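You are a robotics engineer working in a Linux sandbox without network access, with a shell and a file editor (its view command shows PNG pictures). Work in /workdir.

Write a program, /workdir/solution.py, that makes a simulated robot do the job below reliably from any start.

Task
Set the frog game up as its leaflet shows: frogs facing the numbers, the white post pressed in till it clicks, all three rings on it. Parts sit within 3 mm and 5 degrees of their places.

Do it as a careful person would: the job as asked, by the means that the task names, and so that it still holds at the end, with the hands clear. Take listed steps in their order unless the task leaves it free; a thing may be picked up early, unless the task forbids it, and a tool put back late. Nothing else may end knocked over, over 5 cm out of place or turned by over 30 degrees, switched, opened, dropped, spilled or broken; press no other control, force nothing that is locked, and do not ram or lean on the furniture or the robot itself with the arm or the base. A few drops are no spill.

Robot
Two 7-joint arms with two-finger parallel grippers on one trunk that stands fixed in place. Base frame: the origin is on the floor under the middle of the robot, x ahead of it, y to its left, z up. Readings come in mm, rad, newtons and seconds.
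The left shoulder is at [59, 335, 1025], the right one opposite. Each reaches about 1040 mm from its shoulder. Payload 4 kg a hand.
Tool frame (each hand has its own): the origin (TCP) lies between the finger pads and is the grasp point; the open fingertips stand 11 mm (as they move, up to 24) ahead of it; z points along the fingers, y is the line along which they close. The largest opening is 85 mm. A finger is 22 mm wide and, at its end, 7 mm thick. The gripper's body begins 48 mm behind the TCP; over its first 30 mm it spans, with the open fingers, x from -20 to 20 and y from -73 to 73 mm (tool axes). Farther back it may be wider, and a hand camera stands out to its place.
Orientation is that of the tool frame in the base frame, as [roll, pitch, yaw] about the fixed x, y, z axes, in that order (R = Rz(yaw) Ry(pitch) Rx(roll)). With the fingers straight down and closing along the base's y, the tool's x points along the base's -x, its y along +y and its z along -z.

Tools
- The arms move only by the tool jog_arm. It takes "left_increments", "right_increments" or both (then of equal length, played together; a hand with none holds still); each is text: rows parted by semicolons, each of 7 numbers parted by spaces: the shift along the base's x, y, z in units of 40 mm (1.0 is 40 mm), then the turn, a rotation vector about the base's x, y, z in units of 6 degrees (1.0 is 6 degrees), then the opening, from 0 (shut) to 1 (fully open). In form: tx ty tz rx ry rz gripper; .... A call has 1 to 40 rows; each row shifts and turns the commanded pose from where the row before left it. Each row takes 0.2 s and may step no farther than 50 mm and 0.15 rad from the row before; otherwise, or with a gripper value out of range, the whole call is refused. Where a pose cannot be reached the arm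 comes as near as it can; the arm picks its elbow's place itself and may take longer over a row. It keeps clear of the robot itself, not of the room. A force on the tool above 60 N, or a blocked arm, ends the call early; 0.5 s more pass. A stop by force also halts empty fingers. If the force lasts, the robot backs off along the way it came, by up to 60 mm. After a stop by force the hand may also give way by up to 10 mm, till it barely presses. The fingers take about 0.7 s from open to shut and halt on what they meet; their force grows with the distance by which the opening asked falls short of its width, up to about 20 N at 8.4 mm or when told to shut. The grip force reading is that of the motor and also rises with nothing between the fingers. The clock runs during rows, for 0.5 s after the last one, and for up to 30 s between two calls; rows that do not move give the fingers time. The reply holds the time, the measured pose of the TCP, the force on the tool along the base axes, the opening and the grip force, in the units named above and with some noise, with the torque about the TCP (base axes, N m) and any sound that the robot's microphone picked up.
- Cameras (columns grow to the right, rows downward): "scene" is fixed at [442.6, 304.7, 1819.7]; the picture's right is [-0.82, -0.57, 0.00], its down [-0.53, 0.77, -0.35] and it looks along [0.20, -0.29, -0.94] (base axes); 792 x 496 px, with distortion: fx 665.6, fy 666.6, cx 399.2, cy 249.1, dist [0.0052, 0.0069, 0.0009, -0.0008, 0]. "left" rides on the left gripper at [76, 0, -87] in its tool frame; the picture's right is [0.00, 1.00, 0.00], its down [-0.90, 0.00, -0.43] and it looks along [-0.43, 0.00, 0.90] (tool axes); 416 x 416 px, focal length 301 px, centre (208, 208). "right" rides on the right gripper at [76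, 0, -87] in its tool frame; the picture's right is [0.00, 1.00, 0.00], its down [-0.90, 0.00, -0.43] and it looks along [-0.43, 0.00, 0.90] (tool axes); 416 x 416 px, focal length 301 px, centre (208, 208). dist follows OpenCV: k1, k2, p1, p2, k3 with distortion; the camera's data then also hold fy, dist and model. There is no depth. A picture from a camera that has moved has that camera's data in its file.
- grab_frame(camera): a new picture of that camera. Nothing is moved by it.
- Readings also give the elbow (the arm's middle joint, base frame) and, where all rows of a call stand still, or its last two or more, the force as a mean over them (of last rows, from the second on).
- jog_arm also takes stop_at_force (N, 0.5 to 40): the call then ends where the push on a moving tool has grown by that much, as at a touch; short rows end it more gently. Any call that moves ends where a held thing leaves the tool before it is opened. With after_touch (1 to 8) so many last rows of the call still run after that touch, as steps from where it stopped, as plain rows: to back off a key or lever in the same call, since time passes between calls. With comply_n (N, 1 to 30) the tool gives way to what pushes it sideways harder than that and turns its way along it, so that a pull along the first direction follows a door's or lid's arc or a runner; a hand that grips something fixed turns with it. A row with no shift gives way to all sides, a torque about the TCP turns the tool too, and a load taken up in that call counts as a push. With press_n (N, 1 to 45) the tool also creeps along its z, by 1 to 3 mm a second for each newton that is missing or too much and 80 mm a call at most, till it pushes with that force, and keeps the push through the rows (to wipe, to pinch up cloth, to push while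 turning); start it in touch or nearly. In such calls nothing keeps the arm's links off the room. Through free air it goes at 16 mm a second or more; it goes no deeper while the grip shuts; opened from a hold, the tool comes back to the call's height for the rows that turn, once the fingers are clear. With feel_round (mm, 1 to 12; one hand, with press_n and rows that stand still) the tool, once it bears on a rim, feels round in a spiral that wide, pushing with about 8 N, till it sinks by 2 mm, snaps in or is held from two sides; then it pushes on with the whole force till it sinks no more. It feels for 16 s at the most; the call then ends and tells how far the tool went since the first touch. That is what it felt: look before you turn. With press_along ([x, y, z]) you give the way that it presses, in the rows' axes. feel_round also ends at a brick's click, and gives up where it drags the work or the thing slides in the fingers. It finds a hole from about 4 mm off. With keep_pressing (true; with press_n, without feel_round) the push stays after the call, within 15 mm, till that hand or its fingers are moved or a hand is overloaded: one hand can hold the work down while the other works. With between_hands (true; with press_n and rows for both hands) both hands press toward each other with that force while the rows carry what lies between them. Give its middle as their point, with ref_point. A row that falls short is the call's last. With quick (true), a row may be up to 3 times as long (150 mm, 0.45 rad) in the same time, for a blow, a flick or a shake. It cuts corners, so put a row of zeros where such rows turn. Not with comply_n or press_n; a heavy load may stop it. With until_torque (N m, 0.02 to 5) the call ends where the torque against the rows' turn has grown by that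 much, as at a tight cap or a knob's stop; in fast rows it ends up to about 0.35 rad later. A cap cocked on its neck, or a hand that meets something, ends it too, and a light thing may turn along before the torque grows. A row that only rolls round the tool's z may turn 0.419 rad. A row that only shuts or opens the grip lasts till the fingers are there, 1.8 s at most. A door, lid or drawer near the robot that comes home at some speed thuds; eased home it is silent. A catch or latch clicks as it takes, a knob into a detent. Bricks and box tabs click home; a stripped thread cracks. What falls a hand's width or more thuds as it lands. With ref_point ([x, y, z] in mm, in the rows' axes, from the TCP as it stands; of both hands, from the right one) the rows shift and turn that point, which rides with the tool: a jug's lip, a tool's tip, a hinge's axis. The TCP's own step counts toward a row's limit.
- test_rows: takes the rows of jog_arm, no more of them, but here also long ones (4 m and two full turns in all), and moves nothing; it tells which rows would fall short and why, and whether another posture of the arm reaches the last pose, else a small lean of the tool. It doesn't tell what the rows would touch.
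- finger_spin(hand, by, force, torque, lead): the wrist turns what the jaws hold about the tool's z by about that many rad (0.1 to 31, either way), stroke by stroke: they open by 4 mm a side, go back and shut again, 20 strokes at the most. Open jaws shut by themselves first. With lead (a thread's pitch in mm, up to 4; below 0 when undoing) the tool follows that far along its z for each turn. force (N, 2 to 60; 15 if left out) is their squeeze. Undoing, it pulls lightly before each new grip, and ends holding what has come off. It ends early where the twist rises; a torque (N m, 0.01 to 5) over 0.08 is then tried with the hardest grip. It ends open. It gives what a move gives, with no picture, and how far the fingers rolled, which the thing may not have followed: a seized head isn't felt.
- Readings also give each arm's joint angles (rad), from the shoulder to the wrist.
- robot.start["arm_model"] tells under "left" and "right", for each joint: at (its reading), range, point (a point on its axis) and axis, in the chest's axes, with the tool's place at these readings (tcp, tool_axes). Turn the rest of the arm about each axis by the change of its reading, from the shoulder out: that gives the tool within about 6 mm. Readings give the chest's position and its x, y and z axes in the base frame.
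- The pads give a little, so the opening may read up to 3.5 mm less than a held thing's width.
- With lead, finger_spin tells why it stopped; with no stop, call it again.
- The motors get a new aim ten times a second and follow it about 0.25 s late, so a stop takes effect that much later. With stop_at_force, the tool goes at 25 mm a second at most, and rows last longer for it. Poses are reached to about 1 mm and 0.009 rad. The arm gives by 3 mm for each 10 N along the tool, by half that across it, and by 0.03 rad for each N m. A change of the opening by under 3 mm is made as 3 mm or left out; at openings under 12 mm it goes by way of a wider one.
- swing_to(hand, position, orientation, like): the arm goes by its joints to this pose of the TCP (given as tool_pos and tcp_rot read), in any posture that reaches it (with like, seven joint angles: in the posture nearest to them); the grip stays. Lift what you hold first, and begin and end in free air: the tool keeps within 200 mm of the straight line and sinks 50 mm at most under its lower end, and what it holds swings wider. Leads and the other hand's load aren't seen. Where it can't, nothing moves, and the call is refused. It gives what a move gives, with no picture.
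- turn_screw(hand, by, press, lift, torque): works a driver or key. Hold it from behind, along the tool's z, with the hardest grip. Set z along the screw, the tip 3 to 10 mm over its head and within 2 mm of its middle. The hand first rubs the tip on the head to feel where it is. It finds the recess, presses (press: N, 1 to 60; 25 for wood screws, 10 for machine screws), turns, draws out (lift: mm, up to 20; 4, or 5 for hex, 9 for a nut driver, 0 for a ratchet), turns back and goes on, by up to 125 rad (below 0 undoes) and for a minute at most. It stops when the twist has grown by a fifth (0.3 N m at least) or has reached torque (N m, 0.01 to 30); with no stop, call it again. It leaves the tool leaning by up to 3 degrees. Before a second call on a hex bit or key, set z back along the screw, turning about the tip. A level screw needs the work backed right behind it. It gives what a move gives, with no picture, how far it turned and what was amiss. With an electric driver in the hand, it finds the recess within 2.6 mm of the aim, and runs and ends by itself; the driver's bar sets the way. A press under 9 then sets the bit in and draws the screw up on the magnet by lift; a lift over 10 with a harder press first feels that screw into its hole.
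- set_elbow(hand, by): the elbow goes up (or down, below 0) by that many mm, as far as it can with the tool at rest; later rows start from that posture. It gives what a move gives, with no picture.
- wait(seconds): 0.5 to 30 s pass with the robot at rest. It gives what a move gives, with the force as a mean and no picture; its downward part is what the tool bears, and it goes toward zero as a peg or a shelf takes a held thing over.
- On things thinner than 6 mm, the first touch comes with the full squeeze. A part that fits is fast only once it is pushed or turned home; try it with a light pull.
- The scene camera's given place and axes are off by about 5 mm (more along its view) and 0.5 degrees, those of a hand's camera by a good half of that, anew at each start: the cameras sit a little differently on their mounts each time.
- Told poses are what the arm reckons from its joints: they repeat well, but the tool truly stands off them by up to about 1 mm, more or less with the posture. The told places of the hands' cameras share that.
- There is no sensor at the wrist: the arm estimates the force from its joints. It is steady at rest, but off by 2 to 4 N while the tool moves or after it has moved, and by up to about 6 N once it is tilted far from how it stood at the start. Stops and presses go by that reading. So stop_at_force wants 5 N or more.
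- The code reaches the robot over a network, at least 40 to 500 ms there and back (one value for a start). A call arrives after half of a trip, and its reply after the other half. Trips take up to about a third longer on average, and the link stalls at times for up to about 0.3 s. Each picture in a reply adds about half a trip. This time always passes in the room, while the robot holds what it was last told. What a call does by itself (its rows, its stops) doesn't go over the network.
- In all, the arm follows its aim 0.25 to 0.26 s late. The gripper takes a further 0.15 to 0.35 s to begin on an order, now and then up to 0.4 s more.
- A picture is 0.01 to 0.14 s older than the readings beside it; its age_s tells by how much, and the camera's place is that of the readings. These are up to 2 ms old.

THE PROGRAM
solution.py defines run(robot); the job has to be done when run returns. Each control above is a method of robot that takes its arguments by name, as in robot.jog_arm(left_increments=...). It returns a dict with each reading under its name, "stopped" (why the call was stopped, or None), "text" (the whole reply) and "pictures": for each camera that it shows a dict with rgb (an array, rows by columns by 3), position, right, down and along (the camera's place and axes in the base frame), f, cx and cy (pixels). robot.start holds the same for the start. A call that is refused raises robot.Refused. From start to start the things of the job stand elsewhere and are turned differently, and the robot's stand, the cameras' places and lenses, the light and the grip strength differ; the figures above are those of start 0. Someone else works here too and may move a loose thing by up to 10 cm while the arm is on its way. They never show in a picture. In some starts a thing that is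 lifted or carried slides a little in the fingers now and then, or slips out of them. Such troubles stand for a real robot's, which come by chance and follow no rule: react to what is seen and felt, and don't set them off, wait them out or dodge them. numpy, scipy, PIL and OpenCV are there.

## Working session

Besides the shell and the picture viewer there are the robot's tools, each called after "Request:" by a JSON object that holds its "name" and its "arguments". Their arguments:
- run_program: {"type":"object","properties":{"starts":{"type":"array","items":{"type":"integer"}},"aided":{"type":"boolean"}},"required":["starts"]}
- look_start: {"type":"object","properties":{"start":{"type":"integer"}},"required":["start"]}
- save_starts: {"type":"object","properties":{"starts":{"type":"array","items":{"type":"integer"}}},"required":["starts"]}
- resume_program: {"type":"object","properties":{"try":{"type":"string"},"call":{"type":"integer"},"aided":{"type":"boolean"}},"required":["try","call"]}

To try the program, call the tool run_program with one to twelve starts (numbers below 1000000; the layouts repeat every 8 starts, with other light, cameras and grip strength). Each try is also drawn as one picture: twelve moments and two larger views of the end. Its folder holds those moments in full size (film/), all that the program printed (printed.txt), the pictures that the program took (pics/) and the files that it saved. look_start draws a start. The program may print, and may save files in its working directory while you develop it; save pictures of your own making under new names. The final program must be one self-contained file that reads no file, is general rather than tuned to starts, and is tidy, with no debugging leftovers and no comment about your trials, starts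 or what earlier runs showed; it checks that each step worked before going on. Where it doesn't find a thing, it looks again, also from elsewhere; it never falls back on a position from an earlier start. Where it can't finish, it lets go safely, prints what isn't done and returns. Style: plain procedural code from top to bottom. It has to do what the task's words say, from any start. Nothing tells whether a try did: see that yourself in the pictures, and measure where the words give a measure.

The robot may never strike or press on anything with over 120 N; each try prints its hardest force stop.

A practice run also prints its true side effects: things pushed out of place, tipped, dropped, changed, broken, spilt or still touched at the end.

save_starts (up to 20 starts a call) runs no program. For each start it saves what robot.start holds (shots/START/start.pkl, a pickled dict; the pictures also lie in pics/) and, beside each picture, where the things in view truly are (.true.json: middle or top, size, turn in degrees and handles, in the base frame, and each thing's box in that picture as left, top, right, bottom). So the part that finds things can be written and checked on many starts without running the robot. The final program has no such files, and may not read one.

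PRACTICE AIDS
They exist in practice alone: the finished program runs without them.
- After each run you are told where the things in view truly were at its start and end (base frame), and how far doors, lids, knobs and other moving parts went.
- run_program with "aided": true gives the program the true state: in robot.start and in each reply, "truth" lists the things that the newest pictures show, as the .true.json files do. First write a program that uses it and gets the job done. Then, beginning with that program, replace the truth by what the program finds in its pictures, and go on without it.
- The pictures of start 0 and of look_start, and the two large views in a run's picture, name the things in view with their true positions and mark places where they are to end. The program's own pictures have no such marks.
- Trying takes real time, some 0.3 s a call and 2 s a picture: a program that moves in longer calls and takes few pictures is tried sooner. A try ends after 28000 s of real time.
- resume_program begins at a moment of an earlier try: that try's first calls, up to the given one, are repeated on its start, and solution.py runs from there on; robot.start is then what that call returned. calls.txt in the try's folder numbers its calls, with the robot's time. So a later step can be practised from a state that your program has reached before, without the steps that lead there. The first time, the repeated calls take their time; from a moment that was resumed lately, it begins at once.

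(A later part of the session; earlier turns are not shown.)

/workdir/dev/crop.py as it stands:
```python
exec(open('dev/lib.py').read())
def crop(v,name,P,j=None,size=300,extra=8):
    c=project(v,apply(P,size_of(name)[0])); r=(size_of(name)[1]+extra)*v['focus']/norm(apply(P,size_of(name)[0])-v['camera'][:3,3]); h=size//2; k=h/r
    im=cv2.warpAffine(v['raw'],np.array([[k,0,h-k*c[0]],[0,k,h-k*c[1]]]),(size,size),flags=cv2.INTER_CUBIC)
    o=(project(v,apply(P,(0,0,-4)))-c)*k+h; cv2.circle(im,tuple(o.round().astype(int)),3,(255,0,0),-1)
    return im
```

```bash
cd /workdir && cat src/50_find.py src/60_plan.py
```

```text
# ---------------------------------------------------------------- finding things

WORK_AREA = ((470, -560), (FAR_LIMIT - 8, 490))
FROM_AFAR = 0.8  # the share of a near picture's score that a far one has to reach
ROUGHLY = (30, 8)  # how near a hand has to come to the place that it is to look from
SWEEPS = [(0, 25), (45, 40), (-30, 12)]  # azimuth and tilt of the looks over the table
BOX_VIEWS = [(0, 45, 280), (80, 45, 260), (0, 5, 230)]  # the like, and the distance, for the box


def ground(job, name, spot):
    """How high over the table the box or the holder is at a spot, if one of them is there."""
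    for under in {"box", "holder"} & set(job["poses"]) - {name}:
        corners = facts(under)["solids"][0][0]
        if np.all(abs(apply(inv(job["poses"][under]), spot)[:2]) < corners.max(0)[:2]):
            return np.ptp(corners[:, 2])
    return 0


def upright(job, name, pose):
    """The pose, set level on what lies under it, or into the holder."""
    height = ground(job, name, pose[:3, 3])
    if "sunk" in facts(name) and (height == HOLDER_HEIGHT or "holder" not in job["poses"]):
        height = HOLDER_HEIGHT - facts(name)["sunk"]
    return frame((*pose[:2, 3], job["table"] + height + facts(name)["rest"]), heading(pose))


def laid(job, name, pose):
    """The pose, raised or lowered till the part touches what lies under it."""
    corners = apply(pose, corners_of(name))
    return raised(pose, job["table"] + ground(job, name, corners.mean(0)) - corners[:, 2].min())


@lru_cache(None)
def stances(distance):
    """Tool poses from which the camera has the origin a little above its picture's middle."""
    angles = product(range(0, 360, 15), range(5, 80, 10), range(0, 360, 20))
    return np.array([frame(yaw=azimuth, pitch=tilt) @ frame((0, 0, distance), spin, roll=172)
                     for azimuth, tilt, spin in angles]) @ inv(LENS)


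def viewpoint(job, hand, points, toward, distance, seen_through=()):
    """A free pose from which the camera sees the points from about the given direction."""
    middle = points.mean(0)
    poses = shifted(np.vstack([stances(distance), stances(distance + 80)]), middle)
    eyes = (poses @ LENS)[:, :3, 3]
    costs = 2 * strain(job, hand, poses) + (angle_between(eyes - middle, toward) / 15) ** 2
    costs += (norm(eyes - middle, axis=1) - distance) / 15
    costs += angle_between(poses[:, :3, 0], tool_pose(job, hand)[:3, 0]) / 90
    heights = widened(relief(job, solids_of(job, job["poses"])), 10)
    in_front = solids_of(job, [name for name in job["poses"] if name not in seen_through])
    busy = OTHER[hand] in job["held"]
    if busy:
        width = int(job["now"][f"{OTHER[hand]}_gripper_width"])
        in_front += placed(tool_pose(job, OTHER[hand]), hand_solids(width))
    best = (np.inf, None)
    for i in np.argsort(costs):
        if costs[i] >= best[0]:
            break
        if clear(job, heights, poses[i], hand_skin(WIDE_OPEN), 15) and (
                not busy or arm_gap(job, hand, poses[i]) > 40):
            cost = costs[i] + 10 * hidden(eyes[i], points, in_front, 0).mean()
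            best = min(best, (cost, i))
    if best[1] is None:
        raise RuntimeError(f"the {hand} hand has no place to look from")
    return poses[best[1]]


def look(job, hand, points, toward, distance):
    job["opening"][hand] = WIDE_OPEN
    travel(job, hand, viewpoint(job, hand, np.array(points), toward, distance), ROUGHLY)
    return take_view(job, hand)


def sweep(job, azimuth, tilt):
    """Pictures of the whole work area."""
    return [look(job, hand, [(670, y * SIDE[hand], job["table"])],
                 bearing(180 - azimuth * SIDE[hand], tilt), 400)
            for hand, y in product(SIDE, (370, 220, 60)) if hand not in job["held"]]


def patches(job, view, kind):
    """Areas and poses for a kind of part at patches of its colour that nothing known explains."""
    mask = (colour_map(view, KINDS[kind]["colour"]) > 0.5).astype(np.uint8)
    for corners, _ in view["hands"] + solids_of(job, set(job["poses"]) - {"holder", "box"}):
        if apply(inv(view["camera"]), corners)[:, 2].min() > 5:
            hull = cv2.convexHull(np.round(project(view, corners)).astype(np.int32))
            cv2.polylines(cv2.fillConvexPoly(mask, hull, 0), [hull], True, 0, 5)
    _, _, sizes, middles = cv2.connectedComponentsWithStats(cv2.morphologyEx(
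        mask, cv2.MORPH_CLOSE, np.ones((5, 5))))
    middle, radius = size_of(kind)
    found = []
    for size, pixel in zip(sizes[1:], middles[1:]):
        for level in job["table"] + KINDS[kind]["rest"] + np.array([BOX_HEIGHT, 0]):
            spot = unproject(view, pixel[None], level + max(middle[2], 0))[0]
            pose = upright(job, kind, frame(spot))
            if abs(pose[2, 3] - level) < BOX_HEIGHT / 2:
                scale = norm(spot - view["camera"][:3, 3]) / view["focus"]
                length, area = size[2:4].max() * scale, size[4] * scale ** 2
                if length > 0.7 * radius and area > 60 and in_work_area(spot):
                    found.append((area, pose))
                break
    return found


def in_work_area(spot):
    return np.all((spot[:2] > WORK_AREA[0]) & (spot[:2] < WORK_AREA[1]))


def missing(job, kind):
    return [name for name in names_of(kind) if name not in job["poses"]]


def lost_parts(job):
    return [name for kind in dict(STEPS) for name in missing(job, kind)]


def seeds(job, views, kind):
    """Poses from which to seek a kind of part, no two of them close together."""
    found = [patch for view in views for patch in patches(job, view, kind)]
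    kept = []
    if kind == "post" and "holder" in job["poses"]:
        kept.append(upright(job, kind, job["poses"]["holder"] @ frame(POST_IN_HOLDER)))
    for _, pose in sorted(found, key=lambda patch: -patch[0]):
        if not any(close(pose, old, 8 + size_of(kind)[1] / 3, 360) for old in kept):
            kept.append(pose)
    return kept


def search(job, views, name, around):
    """Seeks a thing that stands near a pose, turned any way. Returns its score and pose."""
    views = showing(job, views, name, around)[:4]
    if not views:
        return 0, around
    radius, twins = size_of(name)[1], facts(name)["twins"]
    step = np.clip(radius / 12, 2, 4)
    turn = np.degrees(2 * step / radius)
    sectors = np.array_split(np.arange(0, 360 / len(twins), turn), max(4 // len(twins), 1))
    fine = np.arange(-2, 3) * turn / 3 if twins != ALL_ROUND else [0]
    for span in (min(8 + radius / 2, 50), 16):
        rough = [scan(job, views[:2], name, around, span, step, turns)[1] for turns in sectors]
        value, pose = best_of(scan(job, views, name, pose, 1.5 * step, step / 2, fine)
                              for pose in rough)
        if vacant(job, name, pose):
            return value, pose
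    return 0, around


def seek(job, views, kinds):
    """Notes the missing things of these kinds that the views show standing, the clearest first."""
    while True:
        finds = [(*search(job, views, missing(job, kind)[0], seed), kind)
                 for kind in kinds if missing(job, kind) for seed in seeds(job, views, kind)]
        count = len(job["poses"])
        for value, pose, kind in sorted(finds, key=lambda find: -find[0]):
            if (value > FROM_AFAR * facts(kind)["match"] and missing(job, kind)
                    and vacant(job, kind, pose) and has_bore(job, views, kind, pose)):
                name = missing(job, kind)[0]
                put_at(job, name, pose)
                fit(job, showing(job, views, name, pose), {name: ON_TABLE})
        if len(job["poses"]) == count:
            return


def has_bore(job, views, name, pose):
    """Whether a ring shows a brass face about a darker hole, unlike other round things."""
    if kind_of(name) != "ring":
        return True
    for view in showing(job, views, name, pose):
        eye = apply(inv(pose), view["camera"][:3, 3])
        heights = np.full(24, 9 * (eye[2] > 0))
        rounds = [np.c_[radius * circle(24), heights] for radius in (4.5, 10.7)]
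        hole, face = sample(view["rgb"], project(view, apply(pose, rounds)))
        fitting = (face.sum(1) > 1.15 * hole.sum(1)) & (face[:, 0] > 0.95 * face[:, 1])
        if abs(unit(eye)[2]) > 0.5 and fitting.mean() > 0.6:
            return True
    return False


def vacant(job, name, pose):
    """Whether a part could be at the pose beside the known things."""
    heights = relief(job, solids_of(job, set(standing(job)) - {"holder", name}))
    points = apply(pose, part_skin(kind_of(name)))
    return np.mean(heights[cells_of(points)] > points[:, 2].min() + 2) < 0.25


def face_print(job, views):
    """Turns the red board's pose so that -x is the printed side, which also places the holder."""
    pose, votes = job["poses"]["red board"], 0
    for view, side in product(views, (1, -1)):
        points = apply(pose, list(product([-4 * side], range(-60, 61, 10), range(45, 90, 10))))
        eye, pixels = view["camera"][:3, 3], project(view, points)
        in_front = blockers(job, view, "red board", pose)
        seen = in_picture(view, pixels, 5) & ~hidden(eye, points, in_front)
        if seen.any() and angle_between(eye - points.mean(0), -side * pose[:3, 0]) < 75:
            votes += side * np.sum(sample(colour_map(view, "brass"), pixels[None, seen]) - 0.15)
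    if votes < 0:
        put_at(job, "red board", pose @ frame(yaw=180))
    job["poses"].setdefault("holder", job["poses"]["red board"] @ frame(HOLDER_FROM_BOARD))


def find_standing(job, views):
    """Seeks the parts as they stand ready, the big and plain ones first."""
    seek(job, views, ["red board"])
    if not missing(job, "red board"):
        face_print(job, views)
    seek(job, views, ["blue board", "spinner"])
    seek(job, views, ["post"])
    seek(job, views, ["big frog", "small frog", "bridge", "ring"])


def calibrate(job, views):
    """Measures the table's height and how the cameras sit on the hands, from views of the box."""
    middle = [apply(job["poses"]["box"], (-10, 0, 0))]
    for hand, (azimuth, tilt, distance) in product(SIDE, BOX_VIEWS):
        views.append(look(job, hand, middle, bearing(180 - azimuth * SIDE[hand], tilt), distance))
    leeway = dict(box=(5, 5, 10, 0.02, 0.02, 3), left=LENS_LEEWAY, right=LENS_LEEWAY)
    fit(job, views, leeway, (10, 8, 6, 4, 3, 2, 2))
    job["table"] = job["poses"]["box"][2, 3] - BOX_HEIGHT
    job["poses"] = {"box": job["poses"]["box"]}
    job["calibrated"] = True


def fallen_poses(job, views, name, spot):
    """The likeliest poses of a part that lies about the spot, any side up."""
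    middle, radius = size_of(name)
    step, finds = np.clip(radius / 12, 2.5, 5), []
    rolls = range(0, 360, 30) if facts(name)["twins"] != ALL_ROUND else (0, 180)
    for pitch, roll in [*product(range(-60, 61, 30), rolls), (90, 0), (-90, 0)]:
        pose = laid(job, name, frame(spot, 0, pitch, roll) @ frame(-middle))
        finds.append(scan(job, views, name, pose, 4 * step, step, range(0, 360, 15), frame(spot)))
    return [pose for _, pose in sorted(finds, key=lambda find: -find[0])[:12]]


def refined(job, views, name, pose, leeway, reaches=(4, 3, 3, 2, 2)):
    """The score and pose of a part after fitting it from a rough pose."""
    trial = dict(job, poses={**job["poses"], name: pose})
    views = [dict(view) for view in views]
    fit(trial, views, {name: leeway}, reaches)
    return score(trial, views, name), trial["poses"][name]


def identify(job, views, name, spot):
    """Notes how near views show a missing part about a spot: seated, standing or fallen over."""
    least, twins = facts(name)["match"], facts(name)["twins"]
    for kind, seat in open_steps(job):
        goal = job["poses"]["box"] @ seat
        if kind == kind_of(name) and norm(goal[:2, 3] - spot[:2]) < 40:
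            job["seated"][name] = seat
            put_at(job, name, goal)
            if sits(job, views, name, least):
                return
            del job["seated"][name], job["poses"][name]
    standing_pose = search(job, views, name, upright(job, name, frame(spot)))[1]
    value, pose = refined(job, views, name, standing_pose, ON_TABLE)
    finds = [refined(job, views, name, rough, FALLEN, (10, 8, 6, 5, 4, 3, 2, 2))
             for rough in fallen_poses(job, views, name, spot)]
    value, pose = best_of([(value + 0.05, pose)] + finds)
    if tilt_of(pose) > 1 and close(pose, laid(job, name, pose), 6, 1):
        pose = laid(job, name, pose)
    if twins == ALL_ROUND:
        pose = pose @ frame(yaw=np.degrees(np.arctan2(pose[2, 1], pose[2, 0])))
    if value > least and vacant(job, name, pose) and has_bore(job, views, name, pose):
        put_at(job, name, pose)
        if name == "red board":
            face_print(job, views)


def examine(job, name, around, reach):
    """Looks from close by and from three sides for a missing part within reach of a pose."""
    middle, radius = size_of(name)
    spot, distance = apply(laid(job, name, around), middle), 140 + 2.2 * radius
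    hand = "left" if spot[1] > 0 else "right"
    views = [look(job, hand, [spot], bearing(180, 10), distance)]
    near = [apply(pose, middle) for pose in seeds(job, views, kind_of(name))]
    near = [(norm((point - spot)[:2]), point) for point in near]
    _, spot = min(near + [(reach, spot)], key=lambda option: option[0])
    views += [look(job, hand, [spot], bearing(azimuth, 42), distance) for azimuth in (120, 240)]
    identify(job, views, name, spot)


def recover(job, views, name):
    """Examines where a missing part was last seen, then the nearest patches of its colour."""
    places = [(pose, 40) for pose in seeds(job, views, kind_of(name))]
    if name in job["last seen"]:
        last = job["last seen"][name]
        places = [(last, 150)] + sorted(places, key=lambda place: norm((place[0] - last)[:2, 3]))
    for pose, reach in places[:4]:
        if name not in job["poses"]:
            examine(job, name, pose, reach)


def still_there(job, views, name, share=1.0):
    """Measures a loose thing anew. Tells whether the views show it at about its known place."""
    value, pose = scan(job, views, name, job["poses"][name], 6, 1, (-4, -2, 0, 2, 4))
    if value < 0.9 * share * facts(name)["match"]:
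        return False
    put_at(job, name, pose)
    fit(job, views, {name: ON_TABLE}, (4, 3, 2, 2))
    return True


def sits(job, views, name, least):
    """Whether the views show a part in its seat with that score, and no better beside it."""
    seat = job["poses"][name]
    in_seat, _ = best_of(scan(job, views, name, raised(seat, height), 1.5, 0.75, [0])
                         for height in (-1, 0, 1))
    _, pose = best_of(scan(job, views, name, raised(seat, height), 9, 1.5, (-6, 0, 6))
                      for height in (0, 5, 10))
    value, pose = refined(job, views, name, pose, ASKEW)
    if close(seat, pose, 3, 360):
        return max(value, in_seat) > least
    return in_seat > max(least, value - 0.1)


def review(job, views):
    """Measures the known things anew, and forgets those that are gone from their places."""
    for name in sorted(set(standing(job)) - {"holder"}, key=lambda name: name != "box"):
        seen = name in job["poses"] and showing(job, views, name, job["poses"][name])
        if seen and name in job["seated"]:
            if not covered(job, name) and not sits(job, seen, name, 0.5 * facts(name)["match"]):
                forget(job, name)
        elif seen and not still_there(job, seen, name, FROM_AFAR):
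            forget(job, name)


def covered(job, name):
    """Whether a ring lies on top of a seated part."""
    above = raised(job["seated"][name], 9)
    return any(close(above, seat, 1, 360) for seat in job["seated"].values())


def survey(job):
    """Looks the table over, and again from elsewhere while something is missing."""
    for hand in job["held"]:
        withdraw(job, hand)
    for azimuth, tilt in SWEEPS:
        views = sweep(job, azimuth, tilt)
        review(job, views)
        seek(job, views, ["box"])
        if missing(job, "box"):
            continue
        if job["held"]:
            return
        if not job["calibrated"]:
            find_standing(job, views)
            calibrate(job, views)
            find_standing(job, views)
        for name in lost_parts(job):
            recover(job, views, name)
        if not lost_parts(job):
            return
    if missing(job, "box"):
        raise RuntimeError("the box is not to be seen")


# ---------------------------------------------------------------- planning

REGRIP_COST, ODD_GRIP_COST = 4, 6
PLAYS = (7, 11, 16)  # how much wider than a part the fingers may open
ON_ITS_SIDE = [frame(roll=90), frame(roll=-90)]


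@lru_cache(None)
def grips_for(kind):
    """Tool poses in a standing part's frame at which the fingers hold it; costs; widths."""
    part = KINDS[kind]
    grips, costs = [], []
    for side, lean, (spot, room) in product(part["sides"], range(-20, 66, 5), part["holds"]):
        sine, cosine = abs(np.sin(np.radians(lean))), np.cos(np.radians(lean))
        inside_edge = min(11, 0.45 * (room - 1.5) / (sine + 1e-6))
        inside_tip = min(14, (room - 1.5 - inside_edge * sine) / cosine)
        offset = (np.sign(lean) * (11 - inside_edge), 0, inside_tip - finger_reach(part["width"]))
        grips.append(frame(spot, side, lean) @ FINGERS_DOWN @ frame(offset))
        costs.append(((lean - 25) / 25) ** 2 + (spot[0] / 15) ** 2 + (spot[1] / 40) ** 2
                     + 3 * ("frog" in kind and side == 0))
    return np.array(grips), np.array(costs), np.full(len(costs), part["width"])


@lru_cache(None)
def grips_all_round(kind):
    """The like for a part that may lie any way: a group of tool poses for each direction."""
    part, points, (middle, radius) = KINDS[kind], skin(KINDS[kind]["solids"], 2), size_of(kind)
    tips = radius * np.array(list(product(np.linspace(-1, 1, 17), [0], np.linspace(-1, 1, 33))))
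    pinches = {(part["sides"][0], part["width"]), part.get("across")} - {None}
    groups = []
    for (side, width), flip, lean in product(pinches, (0, 180), range(0, 360, 5)):
        tool = frame(middle * UP, side + flip, lean) @ FINGERS_DOWN
        local, rough = apply(inv(tool), points), apply(inv(tool), part_skin(kind))
        outer = local[abs(local[:, 1]) > width / 2 - 0.8]
        outer = outer[::len(outer) // 500 + 1]
        aside, behind = abs(outer[:, 0] - tips[:, :1]), tips[:, 2:] - outer[:, 2]
        in_the_way = (abs(outer[:, 1]) > width / 2 + 0.8) & (behind > -1) & (aside < 12)
        at_palm = (abs(rough[:, 0] - tips[:, :1]) < 24) & (tips[:, 2:] - rough[:, 2] > 55)
        gripped = (aside < 9.5) & (behind > 1.5) & (behind < 36)
        area = gripped.sum(1) * ~in_the_way.any(1) * ~at_palm.any(1)
        lever = norm((gripped @ outer)[:, ::2], axis=1) / np.maximum(area, 1)
        share = area / max(gripped.sum(1).max(), 1)
        grips = shifted([tool] * len(tips), (tips - finger_reach(width) * UP) @ tool[:3, :3].T)
        groups.append((grips, np.where(share > 0.12, 2 * (1 - share) + lever / 20, np.inf), width))
    return groups


@lru_cache(None)
def grips_between(kind, *levels):
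    """The best grip from each direction that keeps the hand over some level planes."""
    found = []
    for grips, costs, width in grips_all_round(kind):
        points = np.vstack([hand_skin(int(width)), hand_skin(int(width) + PLAYS[1])])
        for level in np.array(levels):
            rises = level @ grips
            lowest = rises[:, 3] + (points @ rises[0, :3]).min()
            costs = np.where(lowest > 1.5, costs + 3 * abs(1 + rises[0, 2]) ** 1.5, np.inf)
        found.append((grips[costs.argmin()], costs.min(), width))
    grips, costs, widths = map(np.array, zip(*found))
    return grips[costs < np.inf], costs[costs < np.inf], widths[costs < np.inf]


def ground_plane(job, name, pose):
    """The plane that a part at a pose rests on or sticks in, in the part's own frame."""
    lowest = apply(pose, corners_of(name))[:, 2].min()
    height = max(lowest, job["table"] + ground(job, name, pose[:3, 3]))
    return tuple(np.round(pose[2] - (0, 0, 0, height), 3))


def stands(pose):
    return tilt_of(pose) < 8


def grip_options(job, name, start, goal, usual=True):
    """Cost, hand, grip, width and end pose of all ways that are in reach, the cheapest first."""
    if usual and stands(start) and stands(goal):
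        grips, costs, widths = grips_for(kind_of(name))
    else:
        grips, costs, widths = grips_between(
            kind_of(name), ground_plane(job, name, start), ground_plane(job, name, goal))
    picks = start @ grips
    options = []
    for hand in SIDE:
        taking = costs + strain(job, hand, raised(picks, 20))
        taking += ramp(-SIDE[hand] * picks[:, 1, 3], 0, 200) + ODD_GRIP_COST * (not usual)
        if np.all(taking == np.inf):
            continue
        for twin in facts(name)["twins"] if stands(goal) else [0]:
            end = goal @ frame(yaw=twin)
            total = taking + strain(job, hand, raised(end @ grips, 25))
            total += angle_between(picks[:, :3, 0], (end @ grips)[:, :3, 0]) / 120
            options += [(total[i], hand, grips[i], int(widths[i]), end)
                        for i in np.flatnonzero(total < np.inf)]
    return sorted(options, key=lambda option: option[0])


def least_cost(job, name, start, goal):
    """A quick estimate for choose_grip that leaves obstacles out."""
    options = grip_options(job, name, start, goal)
    return options[0][0] if options else np.inf


def way_free(job, heights, pose, opening):
    return all(clear(job, heights, backed(pose, distance), hand_skin(opening), 0.5)
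               for distance in ((0,) if abs(pose[2, 1]) < 0.1 else (0, 15, 30, 55)))


def choose_grip(job, name, start, goal, usual=True):
    """The best way to bring a part from the start to the goal with the hand clear at both ends."""
    best = dict(cost=np.inf)
    options = grip_options(job, name, start, goal, usual)
    if not options:
        return best
    around = relief(job, solids_of(job, set(standing(job)) - {name}))
    own = [placed(pose, facts(name)["solids"]) if stands(pose) else [] for pose in (start, goal)]
    before, after = (widened(np.maximum(around, relief(job, solids)), 2) for solids in own)
    roomy = widened(around, 7)
    for cost, hand, grip, width, end in options:
        if cost >= best["cost"]:
            break
        pick, put = start @ grip, end @ grip
        openings = [width + play for play in PLAYS]
        to_take = [gap for gap in openings if way_free(job, before, pick, gap)]
        to_leave = [gap for gap in openings if way_free(job, after, put, gap)]
        if not to_take or not to_leave:
            continue
        cost += (openings[-1] - to_take[-1]) / 5
        for pose in (pick, put):
            cost += 1.5 * ramp(headroom(roomy, pose, hand_skin(openings[0])), 0, -8)
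        if cost < best["cost"]:
            best = dict(name=name, hand=hand, grip=grip, end=end, cost=cost,
                        width=width, to_take=to_take[-1], to_leave=to_leave[0])
    if best["cost"] == np.inf and usual and stands(start) and stands(goal):
        return choose_grip(job, name, start, goal, usual=False)
    return best


def true_cost(job, name, start, goal):
    return choose_grip(job, name, start, goal)["cost"]


def loose(job, kind):
    return [name for name in names_of(kind) if name in job["poses"] and name not in job["seated"]]


def step_cost(job, name, start, goal, cost_of):
    """About what it costs to bring a part to its goal, with a new grip on the way if need be."""
    cost = cost_of(job, name, start, goal)
    if cost < 2 + REGRIP_COST:
        return cost
    ends = [min(cost_of(job, name, pose, pose), 60) for pose in (start, goal)]
    return min(cost, 2 + REGRIP_COST + sum(ends) / 2)


def effort(job, box, cost_of):
    """What the steps would cost with the box at this pose."""
    job = dict(job, poses=dict(job["poses"]), seated=dict(job["seated"]))
    total = 0
    for kind, seat in STEPS:
        put_at(job, "box", box)
        if kind in ("post", "ring") or not loose(job, kind):
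            continue
        cost, name = min((step_cost(job, name, job["poses"][name], box @ seat, cost_of), name)
                         for name in loose(job, kind))
        total += cost
        job["seated"][name] = seat
    return total


def slides(job, name, riders):
    """Poses, not far from its place, to which the box or the holder is free to slide; costs."""
    start, points = job["poses"][name], part_skin(name)
    underside = points[points[:, 2] < points[:, 2].min() + 1]
    heights = widened(relief(job, solids_of(job, set(job["poses"]) - {name, *riders})), 12)
    found = []
    for back, aside, turn in product((0, 22, 32, 42), range(-30, 31, 15), range(-25, 26, 5)):
        place, distance = shifted(start, (-back, aside, 0)) @ frame(yaw=turn), np.hypot(back, aside)
        if distance < 45 and all(headroom(heights, pose, underside) > -3
                                 and overhang(job, pose, underside) <= overhang(job, start, underside)
                                 for pose in line(start, place, 12)[1:]):
            found.append((place, 1.5 + distance / 60 + abs(turn) / 30))
    return found


def best_box_place(job):
    """Where to slide the box so that the seats come in reach."""
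    options = sorted(slides(job, "box", []),
                     key=lambda option: option[1] + effort(job, option[0], least_cost))
    return min([(job["poses"]["box"], 0)] + options[:8] + options[8:100:8],
               key=lambda option: option[1] + effort(job, option[0], true_cost))[0]


def in_holder(job):
    return [name for name, pose in job["poses"].items() if "sunk" in facts(name) and stands(pose)
            and ground(job, name, pose[:3, 3]) == HOLDER_HEIGHT]


def holder_way(job, goal):
    """How to slide the holder by a blue board so that the red one comes in reach for its goal."""
    poses = job["poses"]

    def moved(name, place):
        return place @ inv(poses["holder"]) @ poses[name]

    options = sorted(slides(job, "holder", in_holder(job)), key=lambda option: option[1] + step_cost(
        job, "red board", moved("red board", option[0]), goal, least_cost))
    for place, _ in options[:20]:
        way = cheapest(choose_grip(job, name, poses[name], moved(name, place))
                       for name in in_holder(job) if kind_of(name) == "blue board")
        if way["cost"] < np.inf:
            return way
    raise RuntimeError("the red board is out of reach")


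def free_places(job, name, rest):
    """Poses on the table at which a part, tilted like the pose `rest`, has room around it."""
    heights = widened(relief(job, solids_of(job, set(job["poses"]) - {name})), 20)
    points, twins = part_skin(kind_of(name)), facts(name)["twins"] if stands(rest) else [0]
    rest = shifted(rest, -apply(rest, size_of(name)[0]))
    height = job["table"] - apply(rest, corners_of(name))[:, 2].min()
    grid = product(range(530, 800, 40), range(-360, 361, 45), range(0, 360 // len(twins), 30))
    places = [frame((x, y, height), yaw) @ rest for x, y, yaw in grid]
    return [place for place in places if clear(job, heights, place, points, -1)
            and apply(place, points)[:, 0].min() > WORK_AREA[0][0] + 30]


def righting_rests(name):
    """The tilts at which a part that is let go comes to stand."""
    tilt = facts(name).get("rights")
    leaning = product((tilt, -tilt), ("pitch", "roll")) if tilt else []
    return [np.eye(4)] + [frame(**{axis: angle}) for angle, axis in leaning]


def stopover(job, name, rests, goal=None):
    """The best way to set a part down for a new grip: for the goal, or else to stand it up."""
    start = job["poses"][name]

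    def total(place, cost_of):
        cost = cost_of(job, name, start, place)
        if cost == np.inf:
            return cost
        if goal is not None:
            return cost + REGRIP_COST + cost_of(job, name, upright(job, name, place), goal)
        ends = [laid(job, name, frame(place[:3, 3], yaw) @ rest)
                for yaw in range(0, 360, 90) for rest in righting_rests(name)]
        onward = min(cost_of(job, name, place, end) for end in ends)
        return cost + min(onward, 10 + tilt_of(place) / 10)

    places = [place for rest in rests for place in sorted(
        free_places(job, name, rest), key=lambda place: total(place, least_cost))[:20]]
    return cheapest(dict(choose_grip(job, name, start, place), cost=total(place, true_cost),
                         seats=False) for place in places)


def cheapest(ways):
    return min(ways, key=lambda way: way["cost"], default=dict(cost=np.inf))


def next_way(job, kind, seat):
    """How to take a part for a seat: straight there, or first to a place on the table."""
    goal = job["poses"]["box"] @ seat
    poses = {name: job["poses"][name] for name in loose(job, kind)}
    if not poses:
        raise RuntimeError(f"no loose {kind} is to be seen")
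    best = cheapest(dict(choose_grip(job, name, pose, goal), seats=True)
                    for name, pose in poses.items())
    if best["cost"] > 3 + REGRIP_COST:
        best = cheapest([best] + [
            stopover(job, name, [np.eye(4)] if stands(pose) else righting_rests(name), goal)
            for name, pose in poses.items()])
    if best["cost"] == np.inf:
        best = cheapest(stopover(job, name, [pose, *ON_ITS_SIDE])
                        for name, pose in poses.items() if not stands(pose))
    if best["cost"] == np.inf:
        raise RuntimeError(f"no grip brings a {kind} to its seat")
    return best
```

```bash
cd /workdir && cat src/70_handle.py src/80_run.py
```

```text
# ---------------------------------------------------------------- handling parts

BOX_LEEWAY = (1.5, 1.5, 1, 0.15, 0.15, 0.5)
DOWNWARD = [0, 0, -1]


def confirm(job, hand, name):
    """Measures a standing thing anew from where the hand is."""
    if not still_there(job, [take_view(job, hand)], name):
        forget(job, name)
        raise RuntimeError(f"the {name} is not where it was")


def lift(job, hand, height):
    slide(job, hand, raised(tool_pose(job, hand), height), 5)


def grasp(job, way):
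    """Goes to a part, checks that it is there, and grips it."""
    name, hand = way["name"], way["hand"]
    pick = job["poses"][name] @ way["grip"]
    top = max(corners[:, 2].max() for corners, _ in solids_of(job, [name]))
    job["opening"][hand] = way["to_take"]
    distance = max(top + 35 - pick[2, 3], 55)
    travel(job, hand, backed(pick, distance))
    confirm(job, hand, name)
    pick = job["poses"][name] @ way["grip"]
    slide(job, hand, backed(pick, distance), 5)
    if slide(job, hand, backed(pick, 4), 5, stop_at_force=12) or slide(job, hand, pick, 2):
        raise RuntimeError(f"the fingers met something on their way to the {name}")
    if abs(set_opening(job, hand, 0) - way["width"] + 0.5) > 3:
        raise RuntimeError(f"the fingers missed the {name}")
    off = difference(pick, tool_pose(job, hand)) * (1, 0, 1, 0, 1, 0)
    job["held"][hand] = (name, inv(nudged(way["grip"], off)))
    job["way"] = dict(way, end=inv(job["poses"]["box"]) @ way["end"])


def take(job, way):
    grasp(job, way)
    lift(job, way["hand"], 22)


def over_seat(job, hand, seat, height):
    """The tool pose that holds its part at a height over a seat."""
    return raised(job["poses"]["box"] @ seat, height) @ inv(job["held"][hand][1])


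def side_viewpoint(job, hand, seat):
    """Where the free hand's camera sees the held part over its seat, past the fingers' side."""
    name, watcher = job["held"][hand][0], OTHER[hand]
    points = part_skin(kind_of(name))
    points = apply(raised(job["poses"]["box"] @ seat, 15), points[::len(points) // 40 + 1])
    across = tool_pose(job, hand)[:3, 1]
    across = across * np.sign(across @ (job["shoulder"][watcher] - points[0]))
    return viewpoint(job, watcher, points, across + 0.8 * UP, 270, [name])


def watch(job, hand, seat):
    """Brings the free hand to look on, if there is room. Returns the hands that see the part."""
    watcher = OTHER[hand]
    job["opening"][watcher] = WIDE_OPEN
    try:
        travel(job, watcher, side_viewpoint(job, hand, seat), ROUGHLY)
    except RuntimeError:
        if hand not in job["held"]:
            raise
        withdraw(job, watcher)
        return [hand]
    return [hand, watcher]


def measure_held(job, hand, cameras):
    """Finds where the box stands, and how the part lies in the fingers, where it may have slid."""
    name, tool = job["held"][hand][0], tool_pose(job, hand)
    views = [take_view(job, camera) for camera in cameras]
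    seen = showing(job, views, "box", job["poses"]["box"])
    if seen and not still_there(job, seen, "box"):
        raise RuntimeError("the box is not where it was")
    expected, pivot = job["poses"][name], facts(name)["pivot"]
    leeway, turns = (2.5, 0.3, 2.5, 0.4, pivot, 0.4), np.unique(np.round(pivot * np.arange(-6, 7)))
    _, slid = scan(job, views, name, expected, 18, 1.5, turns, tool @ frame(roll=90))
    value, pose = refined(job, views, name, expected, leeway)
    value, pose = best_of([(value + 0.04, pose), refined(job, views, name, slid, leeway)])
    if value < 0.85 * facts(name)["match"]:
        raise RuntimeError(f"the {name} does not lie in the fingers as it should")
    put_at(job, name, pose)
    fit(job, views, {name: leeway, "box": BOX_LEEWAY}, (3, 2, 2))
    job["held"][hand] = (name, inv(tool) @ job["poses"][name])


def press_home(job, hand, seat):
    """Lowers the held part into its seat, feeling for the opening if it meets a rim."""
    name = job["held"][hand][0]
    slide(job, hand, over_seat(job, hand, seat, 4), 1.5, stop_at_force=9)
    for push in (dict(press_n=7), dict(press_n=12, feel_round=4)):
        if (job["poses"][name] - job["poses"]["box"] @ seat)[2, 3] > 6:
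            stay(job, hand, 3, press_along=DOWNWARD, **push)
    stay(job, hand, 5, press_n=12, press_along=DOWNWARD)


def release(job, hand):
    del job["held"][hand]
    set_opening(job, hand, job["way"]["to_leave"])
    slide(job, hand, backed(tool_pose(job, hand), 30), 5)


def bring_over(job, hand, seat, height):
    """Brings the held part to just over a height above its seat. Returns the hands that see it."""
    put_at(job, "box", upright(job, "box", job["poses"]["box"]))
    travel(job, hand, over_seat(job, hand, seat, height + 25))
    cameras = watch(job, hand, seat)
    for gaps in ((14, 6), (3.5, 1.5)):
        measure_held(job, hand, cameras)
        for gap in gaps:
            goal = over_seat(job, hand, seat, height + gap)
            if slide(job, hand, goal, 2) or not close(goal, tool_pose(job, hand), 3, 3):
                raise RuntimeError(f"the {hand} hand did not come over the place")
    return cameras


def seat_part(job, hand, seat):
    """Puts the held part into its seat, and checks it there before and after letting go."""
    name = job["held"][hand][0]
    cameras = bring_over(job, hand, seat, facts(name)["entry"])
    if name == "post":
        job["clicked"] = False
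    press_home(job, hand, seat)
    if facts(name)["twins"] != ALL_ROUND:  # the fingers hide most of a ring or the post by now
        measure_held(job, hand, cameras)
    if not close(job["poses"]["box"] @ seat, job["poses"][name], 3.8, 360):
        raise RuntimeError(f"the {name} did not go into its seat")
    release(job, hand)
    job["seated"][name] = seat
    put_at(job, name, job["poses"]["box"] @ seat)
    views = [take_view(job, camera) for camera in cameras]
    if not sits(job, views, name, 0.8 * facts(name)["match"]):
        forget(job, name)
        raise RuntimeError(f"the {name} has left its seat")


def set_down(job, hand, place):
    """Puts the held part on the table. If it doesn't stand there, looks how it has settled."""
    name = job["held"][hand][0]
    bring_over(job, hand, place, 0)
    stay(job, hand, 5, press_n=7, press_along=DOWNWARD)
    release(job, hand)
    if stands(job["poses"][name]):
        put_at(job, name, upright(job, name, job["poses"][name]))
    else:
        forget(job, name)
        examine(job, name, job["last seen"][name], 40)


def deliver(job):
    """Brings the held part to its seat, or to its place on the table, and lets go of it there."""
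    hand, = job["held"]
    if job["way"]["seats"]:
        seat_part(job, hand, job["way"]["end"])
    else:
        set_down(job, hand, job["way"]["end"])
    withdraw(job, OTHER[hand])


def pressing_pose(job):
    """The hand, and its pose, that best reaches the seated post's top with shut fingers."""
    top = apply(job["poses"]["post"], (0, 0, POST_PROFILE[-1][1]))
    heights = widened(relief(job, solids_of(job, set(job["poses"]) - {"post"})), 5)
    options = []
    for hand, yaw, lean in product(SIDE, range(0, 360, 15), (0, 8)):
        tip = frame(top, yaw, lean) @ FINGERS_DOWN @ frame((0, 0, -finger_reach(0)))
        cramped = not clear(job, heights, tip, hand_skin(0), 6)
        options.append((strain(job, hand, tip) + np.radians(lean) + 100 * cramped, hand, tip))
    return min(options, key=lambda option: option[0])[1:]


def click_post(job):
    """Presses on the seated post's top, harder each time, till it clicks."""
    hand, tip = pressing_pose(job)
    job["opening"][hand] = 0
    travel(job, hand, raised(tip, 30))
    for force in (26, 34, 42):
        slide(job, hand, raised(tip, 5), 5)
        slide(job, hand, raised(tip, -3), 1.5, stop_at_force=8)
        stay(job, hand, 5, press_n=force, press_along=DOWNWARD)
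        lift(job, hand, 30)
        if job["clicked"]:
            return
    raise RuntimeError("the post did not click")


def drag_box(job, place):
    """Slides the box, with a finger in each of its outer front holes."""
    box = job["poses"]["box"]
    grip = frame((-68, 0, -9), 180, 10) @ FINGERS_DOWN @ frame((0, 0, -finger_reach(65)))
    hand = min(SIDE, key=lambda hand: strain(job, hand, np.array([box, place]) @ grip).sum())
    job["opening"][hand] = WIDE_OPEN
    travel(job, hand, raised(box @ grip, 70))
    confirm(job, hand, "box")
    box = job["poses"]["box"]
    slide(job, hand, raised(box @ grip, 20), 10)
    if slide(job, hand, box @ grip, 4, stop_at_force=12) or abs(set_opening(job, hand, 0) - 67) > 9:
        raise RuntimeError("the fingers missed the holes of the box")
    job["dragged"].add("box")
    for _ in range(3):
        grip = inv(box) @ tool_pose(job, hand)
        follow(job, hand, [pose @ grip for pose in line(box, place, 3) + [place]])
        put_at(job, "box", upright(job, "box", tool_pose(job, hand) @ inv(grip)))
        views = [take_view(job, hand)]
        put_at(job, "box", scan(job, views, "box", job["poses"]["box"], 12, 2, range(-9, 10))[1])
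        fit(job, views, {"box": ON_TABLE})
        box = job["poses"]["box"]
        if close(box, place, 3, 1.5):
            break
    set_opening(job, hand, 80)
    lift(job, hand, 70)
    confirm(job, hand, "box")


def drag_holder(job, way):
    """Slides the holder by one of the boards that stand in it."""
    name, hand = way["name"], way["hand"]
    before = {rider: job["poses"][rider] for rider in ["holder", *in_holder(job)]}
    grasp(job, way)
    job["dragged"].add("holder")
    grip = inv(before[name]) @ tool_pose(job, hand)
    follow(job, hand, [pose @ grip for pose in line(before[name], way["end"], 3) + [way["end"]]])
    motion = tool_pose(job, hand) @ inv(grip) @ inv(before[name])
    for rider, pose in before.items():
        put_at(job, rider, frame((*(motion @ pose)[:2, 3], pose[2, 3]), heading(motion @ pose)))
    release(job, hand)
    lift(job, hand, 40)
    confirm(job, hand, name)


# ---------------------------------------------------------------- the job

TRIES_A_STEP = 6


def begin(robot):
    """The notes before the first look. The table's height is a guess till it is measured."""
    chest, axes = np.array(robot.start["chest position"]), np.array(robot.start["chest axes"])
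    return {"robot": robot, "now": robot.start, "table": chest[2] - 285,
            "shoulder": {hand: chest + (59, 335 * SIDE[hand], 0) @ axes for hand in SIDE},
            "opening": dict.fromkeys(SIDE, WIDE_OPEN), "lenses": dict.fromkeys(SIDE, np.eye(4)),
            "gains": {}, "poses": {}, "seated": {}, "held": {}, "last seen": {},
            "calibrated": False, "clicked": False, "dragged": set()}


def prepare(job, kind, seat):
    """Does what has to be done before the part for a seat is taken."""
    if not job["seated"] and not job["dragged"]:
        place = best_box_place(job)
        if not close(place, job["poses"]["box"], 2, 1):
            drag_box(job, place)
    if kind == "red board" and kind in in_holder(job) and "holder" not in job["dragged"]:
        if true_cost(job, kind, job["poses"][kind], job["poses"][kind]) == np.inf:
            drag_holder(job, holder_way(job, job["poses"]["box"] @ seat))
    if kind == "ring" and not job["clicked"]:
        click_post(job)


def assemble(job):
    """Does the leaflet's open steps in their order."""
    for _ in range(3 * len(STEPS)):
        if not open_steps(job):
            return
        if not job["held"]:
            prepare(job, *open_steps(job)[0])
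            take(job, next_way(job, *open_steps(job)[0]))
        deliver(job)


def inspect(job):
    """Looks the finished game over from the front, with either hand."""
    middle = [apply(job["poses"]["box"], (0, 0, 25))]
    front = heading(job["poses"]["box"]) + 180
    views = [look(job, hand, middle, bearing(front - 25 * SIDE[hand], 35), 290) for hand in SIDE]
    review(job, views)
    if open_steps(job) or missing(job, "box"):
        raise RuntimeError("not every part is in its seat")


def back_off(job):
    """Frees the fingers of what they don't hold, and raises the hands that are low."""
    for hand in SIDE:
        if hand not in job["held"]:
            set_opening(job, hand, job["now"][f"{hand}_gripper_width"] + 7)
        if tool_pose(job, hand)[2, 3] < job["table"] + 190:
            lift(job, hand, 50)


def put_aside(job):
    """Sets a part that is still held on a free place of the table, upright if that can be."""
    for hand, (name, in_hand) in list(job["held"].items()):
        places = np.array([place @ frame(yaw=twin) for twin in facts(name)["twins"]
                           for place in free_places(job, name, np.eye(4))]
                          + free_places(job, name, job["poses"][name]))
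        tools = places @ inv(in_hand)
        costs = strain(job, hand, raised(tools, 20)) + angle_between(places[:, :3, 2], UP)
        heights = widened(relief(job, solids_of(job, standing(job))), 10)
        points = hand_skin(job["way"]["to_leave"])
        tools = tools[np.argsort(costs)]
        tool = next((tool for tool in tools if clear(job, heights, tool, points, -3)), tools[0])
        travel(job, hand, raised(tool, 25))
        slide(job, hand, raised(tool, -15), 2, stop_at_force=8)
        stay(job, hand, 3, press_n=7, press_along=DOWNWARD)
        release(job, hand)
        forget(job, name)


def clear_hands(job):
    for hand in SIDE:
        withdraw(job, hand)


def attempt(job, *actions):
    """Does the actions in turn. Tells whether all of them worked."""
    try:
        for action in actions:
            action(job)
    except (RuntimeError, job["robot"].Refused) as trouble:
        print(f"Trouble: {trouble}.")
        return False
    return True


def run(robot):
    """Sets the game up, looking anew after each trouble, and tells what is left undone."""
    job, failures = begin(robot), [0] * (len(STEPS) + 1)
    while max(failures) < TRIES_A_STEP and not attempt(job, survey, assemble, inspect):
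        left = len(open_steps(job))
        failures[left] += 1
        attempt(job, back_off)
        if failures[left] % 2 == 0:
            attempt(job, put_aside)
    attempt(job, put_aside)
    attempt(job, clear_hands)
    undone = [kind for kind, _ in open_steps(job)] + ["the post's click"] * (not job["clicked"])
    print("Not set up: " + ", ".join(undone) if undone else "The frog game is set up.")
```

```bash
cd /workdir && cat dev/mk.py dev/odd.py dev/dbg.py dev/e20.py dev/ed.py; ls runs | tail -20
```

```text
"""mk.py MAIN [RUN N]: builds the dev solution"""
import sys,glob,pickle,base64,zlib
s=''.join(open(f).read() for f in sorted(glob.glob('/workdir/src/*.py')))+open('/workdir/dev/dbg.py').read()
if len(sys.argv)>2:
    n=int(sys.argv[3]); j=pickle.load(open(glob.glob(f'/workdir/runs/{sys.argv[2]}*/v{n:03d}.pkl')[0],'rb'))[2]
    s+=f'STATE={base64.b64encode(zlib.compress(pickle.dumps(j)))!r}\nSTATE_N={n}\n'
if sys.argv[1]!='-': s+=open(f'/workdir/dev/{sys.argv[1]}.py').read()
open('/workdir/solution.py','w').write(s); compile(s,'s','exec')
def prepare(job,kind,seat,f=prepare):
    if kind=='red board' and 'holder' not in job['dragged'] and MODE(job)!=1:
        s0=slides; globals()['slides']=lambda job,n,r:[o for o in s0(job,n,r) if o[1]>(2.7 if MODE(job) else 2.5)]
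        w=holder_way(job,job['poses']['box']@seat); globals()['slides']=s0
        h=job['poses']['holder']; print('HOLDER',w['name'],w['hand'],show(h),show(w['end']@inv(job['poses'][w['name']])@h)); drag_holder(job,w); print('NOW',show(job['poses']['holder']))
    f(job,kind,seat)
def next_way(job,kind,seat,f=next_way):
    if MODE(job)<2:
        w=cheapest(dict(choose_grip(job,n,job['poses'][n],job['poses']['box']@seat,False),seats=True) for n in loose(job,kind))
        if w['cost']<np.inf: _way(0,w,job); print('   ODD',f6(difference(np.eye(4),w['grip']))); return w
    return f(job,kind,seat)
def MODE(job):
    return DBG.setdefault('mode',{4:0,20:1,21:1,7:2}[min((4,20,7),key=lambda a:abs(a-DBG['yaw']))] if DBG['x']<755 else 2)
def survey(job,f=survey):
    f(job); DBG.setdefault('yaw',heading(job['poses']['box'])); DBG.setdefault('x',job['poses']['box'][0,3])
import pickle,time
TR={'frog game box':'box','red back board':'red board','blue side board':'blue board','brass bridge':'bridge','big brass frog':'big frog','small brass frog':'small frog','paddle spinner':'spinner','throwing ring':'ring','white ring post':'post'}
def truth_poses(things):
    P={};n={}
    for t in things:
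        k=TR.get(t['name'])
        if not k: continue
        n[k]=n.get(k,0)+1; name=names_of(k)[n[k]-1]
        z={'box':t['foot_top_z'][0]+64,'spinner':t['centre'][2]}.get(k,t['foot_top_z'][0])
        T=frame((*t['centre'][:2],z),t['yaw']+90)
        if 'frog' in k: T=T@frame((2.0 if 'big' in k else 1.3,0,0))
        if k=='box': T=T@frame((1,0,0))
        P[name]=T
    if 'red board' in P: P['holder']=P['red board']@frame((-52,0,-5))
    return P
def show(T): return '(%.1f %.1f %.1f | %.1f %.1f %.1f)'%(*T[:3,3],*Rotation.from_matrix(T[:3,:3]).as_euler('ZYX',degrees=True))
def f6(v): return '['+' '.join('%.2f'%x for x in v)+']'
DBG={}
say=print
def print(*a):
    say(*a,file=open('log.txt','a'))
    if str(a[0]).startswith(('Trouble','Not set','The frog')): say(*a,'#%d'%DBG['job']['robot'].n)
def slim(job): return pickle.loads(pickle.dumps({k:({a:b for a,b in v.items() if a not in('pictures','truth','text')} if k=='now' else v) for k,v in job.items() if k!='robot'}))
class Spy:
    def __init__(s,robot): s.r=robot; s.n=0; s.truth={}; s.k=0; s.tag=''
    def __getattr__(s,n):
        f=getattr(s.r,n)
        if not callable(f) or n=='Refused': return f
        def g(**kw):
            s.n+=1; r=f(**kw); job=DBG.get('job')
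            if n=='grab_frame':
                for t in r.get('truth') or []: s.truth[(t['name'],*t['centre'])]=t
                pickle.dump((kw['camera'],r['pictures'][kw['camera']],slim(job),r.get('truth')),open('v%03d.pkl'%s.n,'wb'))
            elif n!='jog_arm' or 'press_n' in kw or r['stopped'] or 'sound' in r['text'] or 'heard' in r['text']:
                h=kw.get('hand') or ('left' if 'left_increments' in kw else 'right')
                extra=[l for l in r['text'].split('\n') if not l.startswith(('left','right','chest','t:'))]
                print('    #%d'%s.n,n[:5],[(k[:5],v) for k,v in kw.items() if k in('press_n','feel_round','stop_at_force','comply_n','hand')],r.get(h+'_ft_force'),r.get(h+'_gripper_width'),' | '.join(extra).replace('; the commanded pose is now the measured one','').replace('tool went since the first touch','went')[:170])
            return r
        return g
def wrap(name,after):
    f=globals()[name]
    def g(*a,**k):
        before=slim(a[0]) if isinstance(a[0],dict) else None
        r=f(*a,**k); after(before,r,*a,**k); return r
    globals()[name]=g
def _fit(b,r,job,views,leeway,*a):
    if DBG.get('q'): return
    out=[]
    for n in leeway:
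        if n in SIDE: out.append(n+f6(difference(np.eye(4),job['lenses'][n])))
        else:
            P=pivot_of(job,n); out.append('%s %.2f %s'%(n,score(job,views,n),f6(difference(b['poses'][n],job['poses'][n]))))
    print('  #%d fit'%job['robot'].n,'; '.join(out))
def _follow(b,r,job,hand,poses,**k):
    if hand in job['held'] and 'way' in job:
        n=job['held'][hand][0]; d=difference(job['poses']['box']@job['way']['end'],job['poses'][n])
        if k and 'press_n' not in k or 'press_n' in k: print('    #%d off seat'%job['robot'].n,f6(d),job['now'][hand+'_ft_force'])
def _travel(b,r,job,hand,goal,*a):
    q=np.degrees(job['now'][hand+'_joint angles']); p=posture(job,hand,goal); e=norm(p[3]-job['now'][hand+'_elbow'])
    if e>200 or abs(q[4]+q[6]-p[2])>40: print('  #%d odd posture'%job['robot'].n,hand,q.round(),np.round(p[:3]),round(e))
def _way(b,r,job,*a): print('==',r['name'],r['hand'],'cost %.1f w%d lean %.0f>%.0f'%(r['cost'],r['width'],180-tilt_of(job['poses'][r['name']]@r['grip']),180-tilt_of(r['end']@r['grip'])),'' if r['seats'] else 'STOPOVER '+show(r['end']),'t',job['now']['t'],'call',job['robot'].n)
def _watch(b,r,job,hand,seat):
    if len(r)<2: print('  NO WATCHER')
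def _survey(b,r,job): print('survey #%d'%job['robot'].n,'; '.join('%s %.0f %.0f %.0f %.0f'%(n,*P[:3,3],heading(P)) for n,P in job['poses'].items() if n not in job['seated']),'MISSING',[m for k in KINDS if k!='holder' for m in missing(job,k)])
def _sits(b,r,job,views,name,least):
    if not r: print('  NOT SITTING',name,'%.2f'%score(job,views,name),'#%d'%job['robot'].n)
def _ident(b,r,job,views,name,spot): print('  #%d identify'%job['robot'].n,name,spot.round(),'->',*((show(job['poses'][name]),'tilt %.0f score %.2f'%(tilt_of(job['poses'][name]),score(job,views,name)),'SEATED'*(name in job['seated'])) if name in job['poses'] else ('no %.2f'%DBG.get('best',0),))); DBG['best']=0
def _forget(b,r,job,name): print('  #%d forget'%job['robot'].n,name,show(job['last seen'][name]))
def _ref(b,r,job,views,name,pose,leeway,*a):
    DBG['best']=max(DBG.get('best',0),r[0]) if leeway in (FALLEN,ON_TABLE) else 0
    if name in held_names(job): print('  #%d held'%job['robot'].n,name,'%.2f'%r[0],f6(difference(job['poses'][name],r[1])))
def quiet(name):
    f=globals()[name]
    def g(*a,**k):
        DBG['q']=DBG.get('q',0)+1
        try: return f(*a,**k)
        finally: DBG['q']-=1
    globals()[name]=g
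wrap('fit',_fit); wrap('follow',_follow); wrap('travel',_travel); wrap('next_way',_way); wrap('watch',_watch); wrap('survey',_survey); quiet('find_standing'); quiet('seek'); quiet('review'); quiet('refined'); wrap('identify',_ident); wrap('forget',_forget); wrap('sits',_sits); wrap('refined',_ref)
def begin(robot,f=begin):
    if 'STATE' in globals():
        import base64,zlib
        job=f(robot); job.update(pickle.loads(zlib.decompress(base64.b64decode(STATE)))); job['now']=robot.start; job['robot']=Spy(robot); job['robot'].n=STATE_N
    else: job=f(robot); job['robot']=Spy(robot)
    DBG['job']=job
    return job
exec(open('dev/crop.py').read())
import re
if len(sys.argv)>1:
    POST_PROFILE=eval(sys.argv[1]); KINDS['post']['solids']=[turned(POST_PROFILE,circle(24))]
FLIP=frame((0,0,56),roll=180)
def misfit(job,views,pose):
    out=[]
    for v in views:
        pts,px,nr=outline(v,'post',pose,blockers(job,v,'post',pose))
        off,ok=find_edges(v,'post',px,nr,2); z=apply(inv(pose),pts)[:,2]; e=(abs(z-28)>24)
        out.append(np.mean(np.minimum(np.where(ok,off,1)[e]**2,1)))
    return np.array(out)
for f in sorted(glob.glob('runs/02*/log.txt')):
  run=f.split('/')[1]
  for m in re.finditer(r'#(\d+) identify post .*tilt (8|9)\d',open(f).read()):
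    n=int(m[1]); N=nums(run); i=N.index(n); job=ld(run,N[i+1])[0]; P=job['poses']['post']; views=[ld(run,k)[1] for k in N[i-2:i+1]]; job['held']={}
    if run=='024_start6': P=P@FLIP
    R=[]
    for Q in (P,P@FLIP):
        trial=dict(job,poses={**job['poses'],'post':Q}); vs=[dict(v) for v in views]; fit(trial,vs,{'post':ASKEW},(3,2,2,2)); Q=trial['poses']['post']
        R.append((score(trial,vs,'post'),misfit(trial,vs,Q)))
    print(run,n,'right %.3f'%R[0][0],R[0][1].round(2),'wrong %.3f'%R[1][0],R[1][1].round(2))
def sub(p,a,b):
    p='/workdir/src/'+[f for f in __import__('os').listdir('/workdir/src') if f.startswith(str(p))][0]
    s=open(p).read(); assert s.count(a)==1,(p,a,s.count(a)); open(p,'w').write(s.replace(a,b))
def redef(p,name,new):
    """replaces the def `name` by the text"""
    import re
    p='/workdir/src/'+[f for f in __import__('os').listdir('/workdir/src') if f.startswith(str(p))][0]
    s=open(p).read(); i=s.index('def %s('%name); m=re.compile(r'\n\n\n(?=\S)|\n*\Z').search(s,i)
    open(p,'w').write((s[:i]+new.strip('\n')+s[m.start():]) if new else s[:i]+s[m.end():])
021_start38
021_start39
022_start19
022_start23
022_start25
023_start40
023_start41
023_start42
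023_start43
023_start44
023_start45
023_start46
023_start47
023_start48
023_start49
023_start50
023_start51
024_start4
024_start6
024_start7
```

```bash
cd /workdir && for s in 4 6; do echo == $s; cat runs/024_start$s/printed.txt | head -40; grep -n -i "trouble\|grasp\|missed" runs/024_start$s/log.txt | head -40; done
```

```text
== 4
Trouble: the fingers missed the big frog. #104
Trouble: the fingers missed the big frog. #127
Trouble: the fingers missed the big frog. #151
Trouble: the fingers missed the big frog. #177
Trouble: the fingers missed the big frog. #201
Trouble: the fingers missed the big frog. #225
Not set up: big frog, spinner, bridge, bridge, red board, blue board, blue board, post, ring, ring, ring, the post's click #230
49:Trouble: the fingers missed the big frog.
55:Trouble: the fingers missed the big frog.
62:Trouble: the fingers missed the big frog.
70:Trouble: the fingers missed the big frog.
77:Trouble: the fingers missed the big frog.
84:Trouble: the fingers missed the big frog.
== 6
Trouble: the bridge 2 did not go into its seat. #172
Trouble: the post did not click. #350
Trouble: the post did not click. #415
Trouble: the post did not click. #445
Trouble: the post did not click. #475
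Trouble: the post did not click. #505
Trouble: the post did not click. #536
Not set up: ring, ring, ring, the post's click #540
100:Trouble: the bridge 2 did not go into its seat.
212:Trouble: the post did not click.
237:Trouble: the post did not click.
242:Trouble: the post did not click.
247:Trouble: the post did not click.
252:Trouble: the post did not click.
258:Trouble: the post did not click.
```

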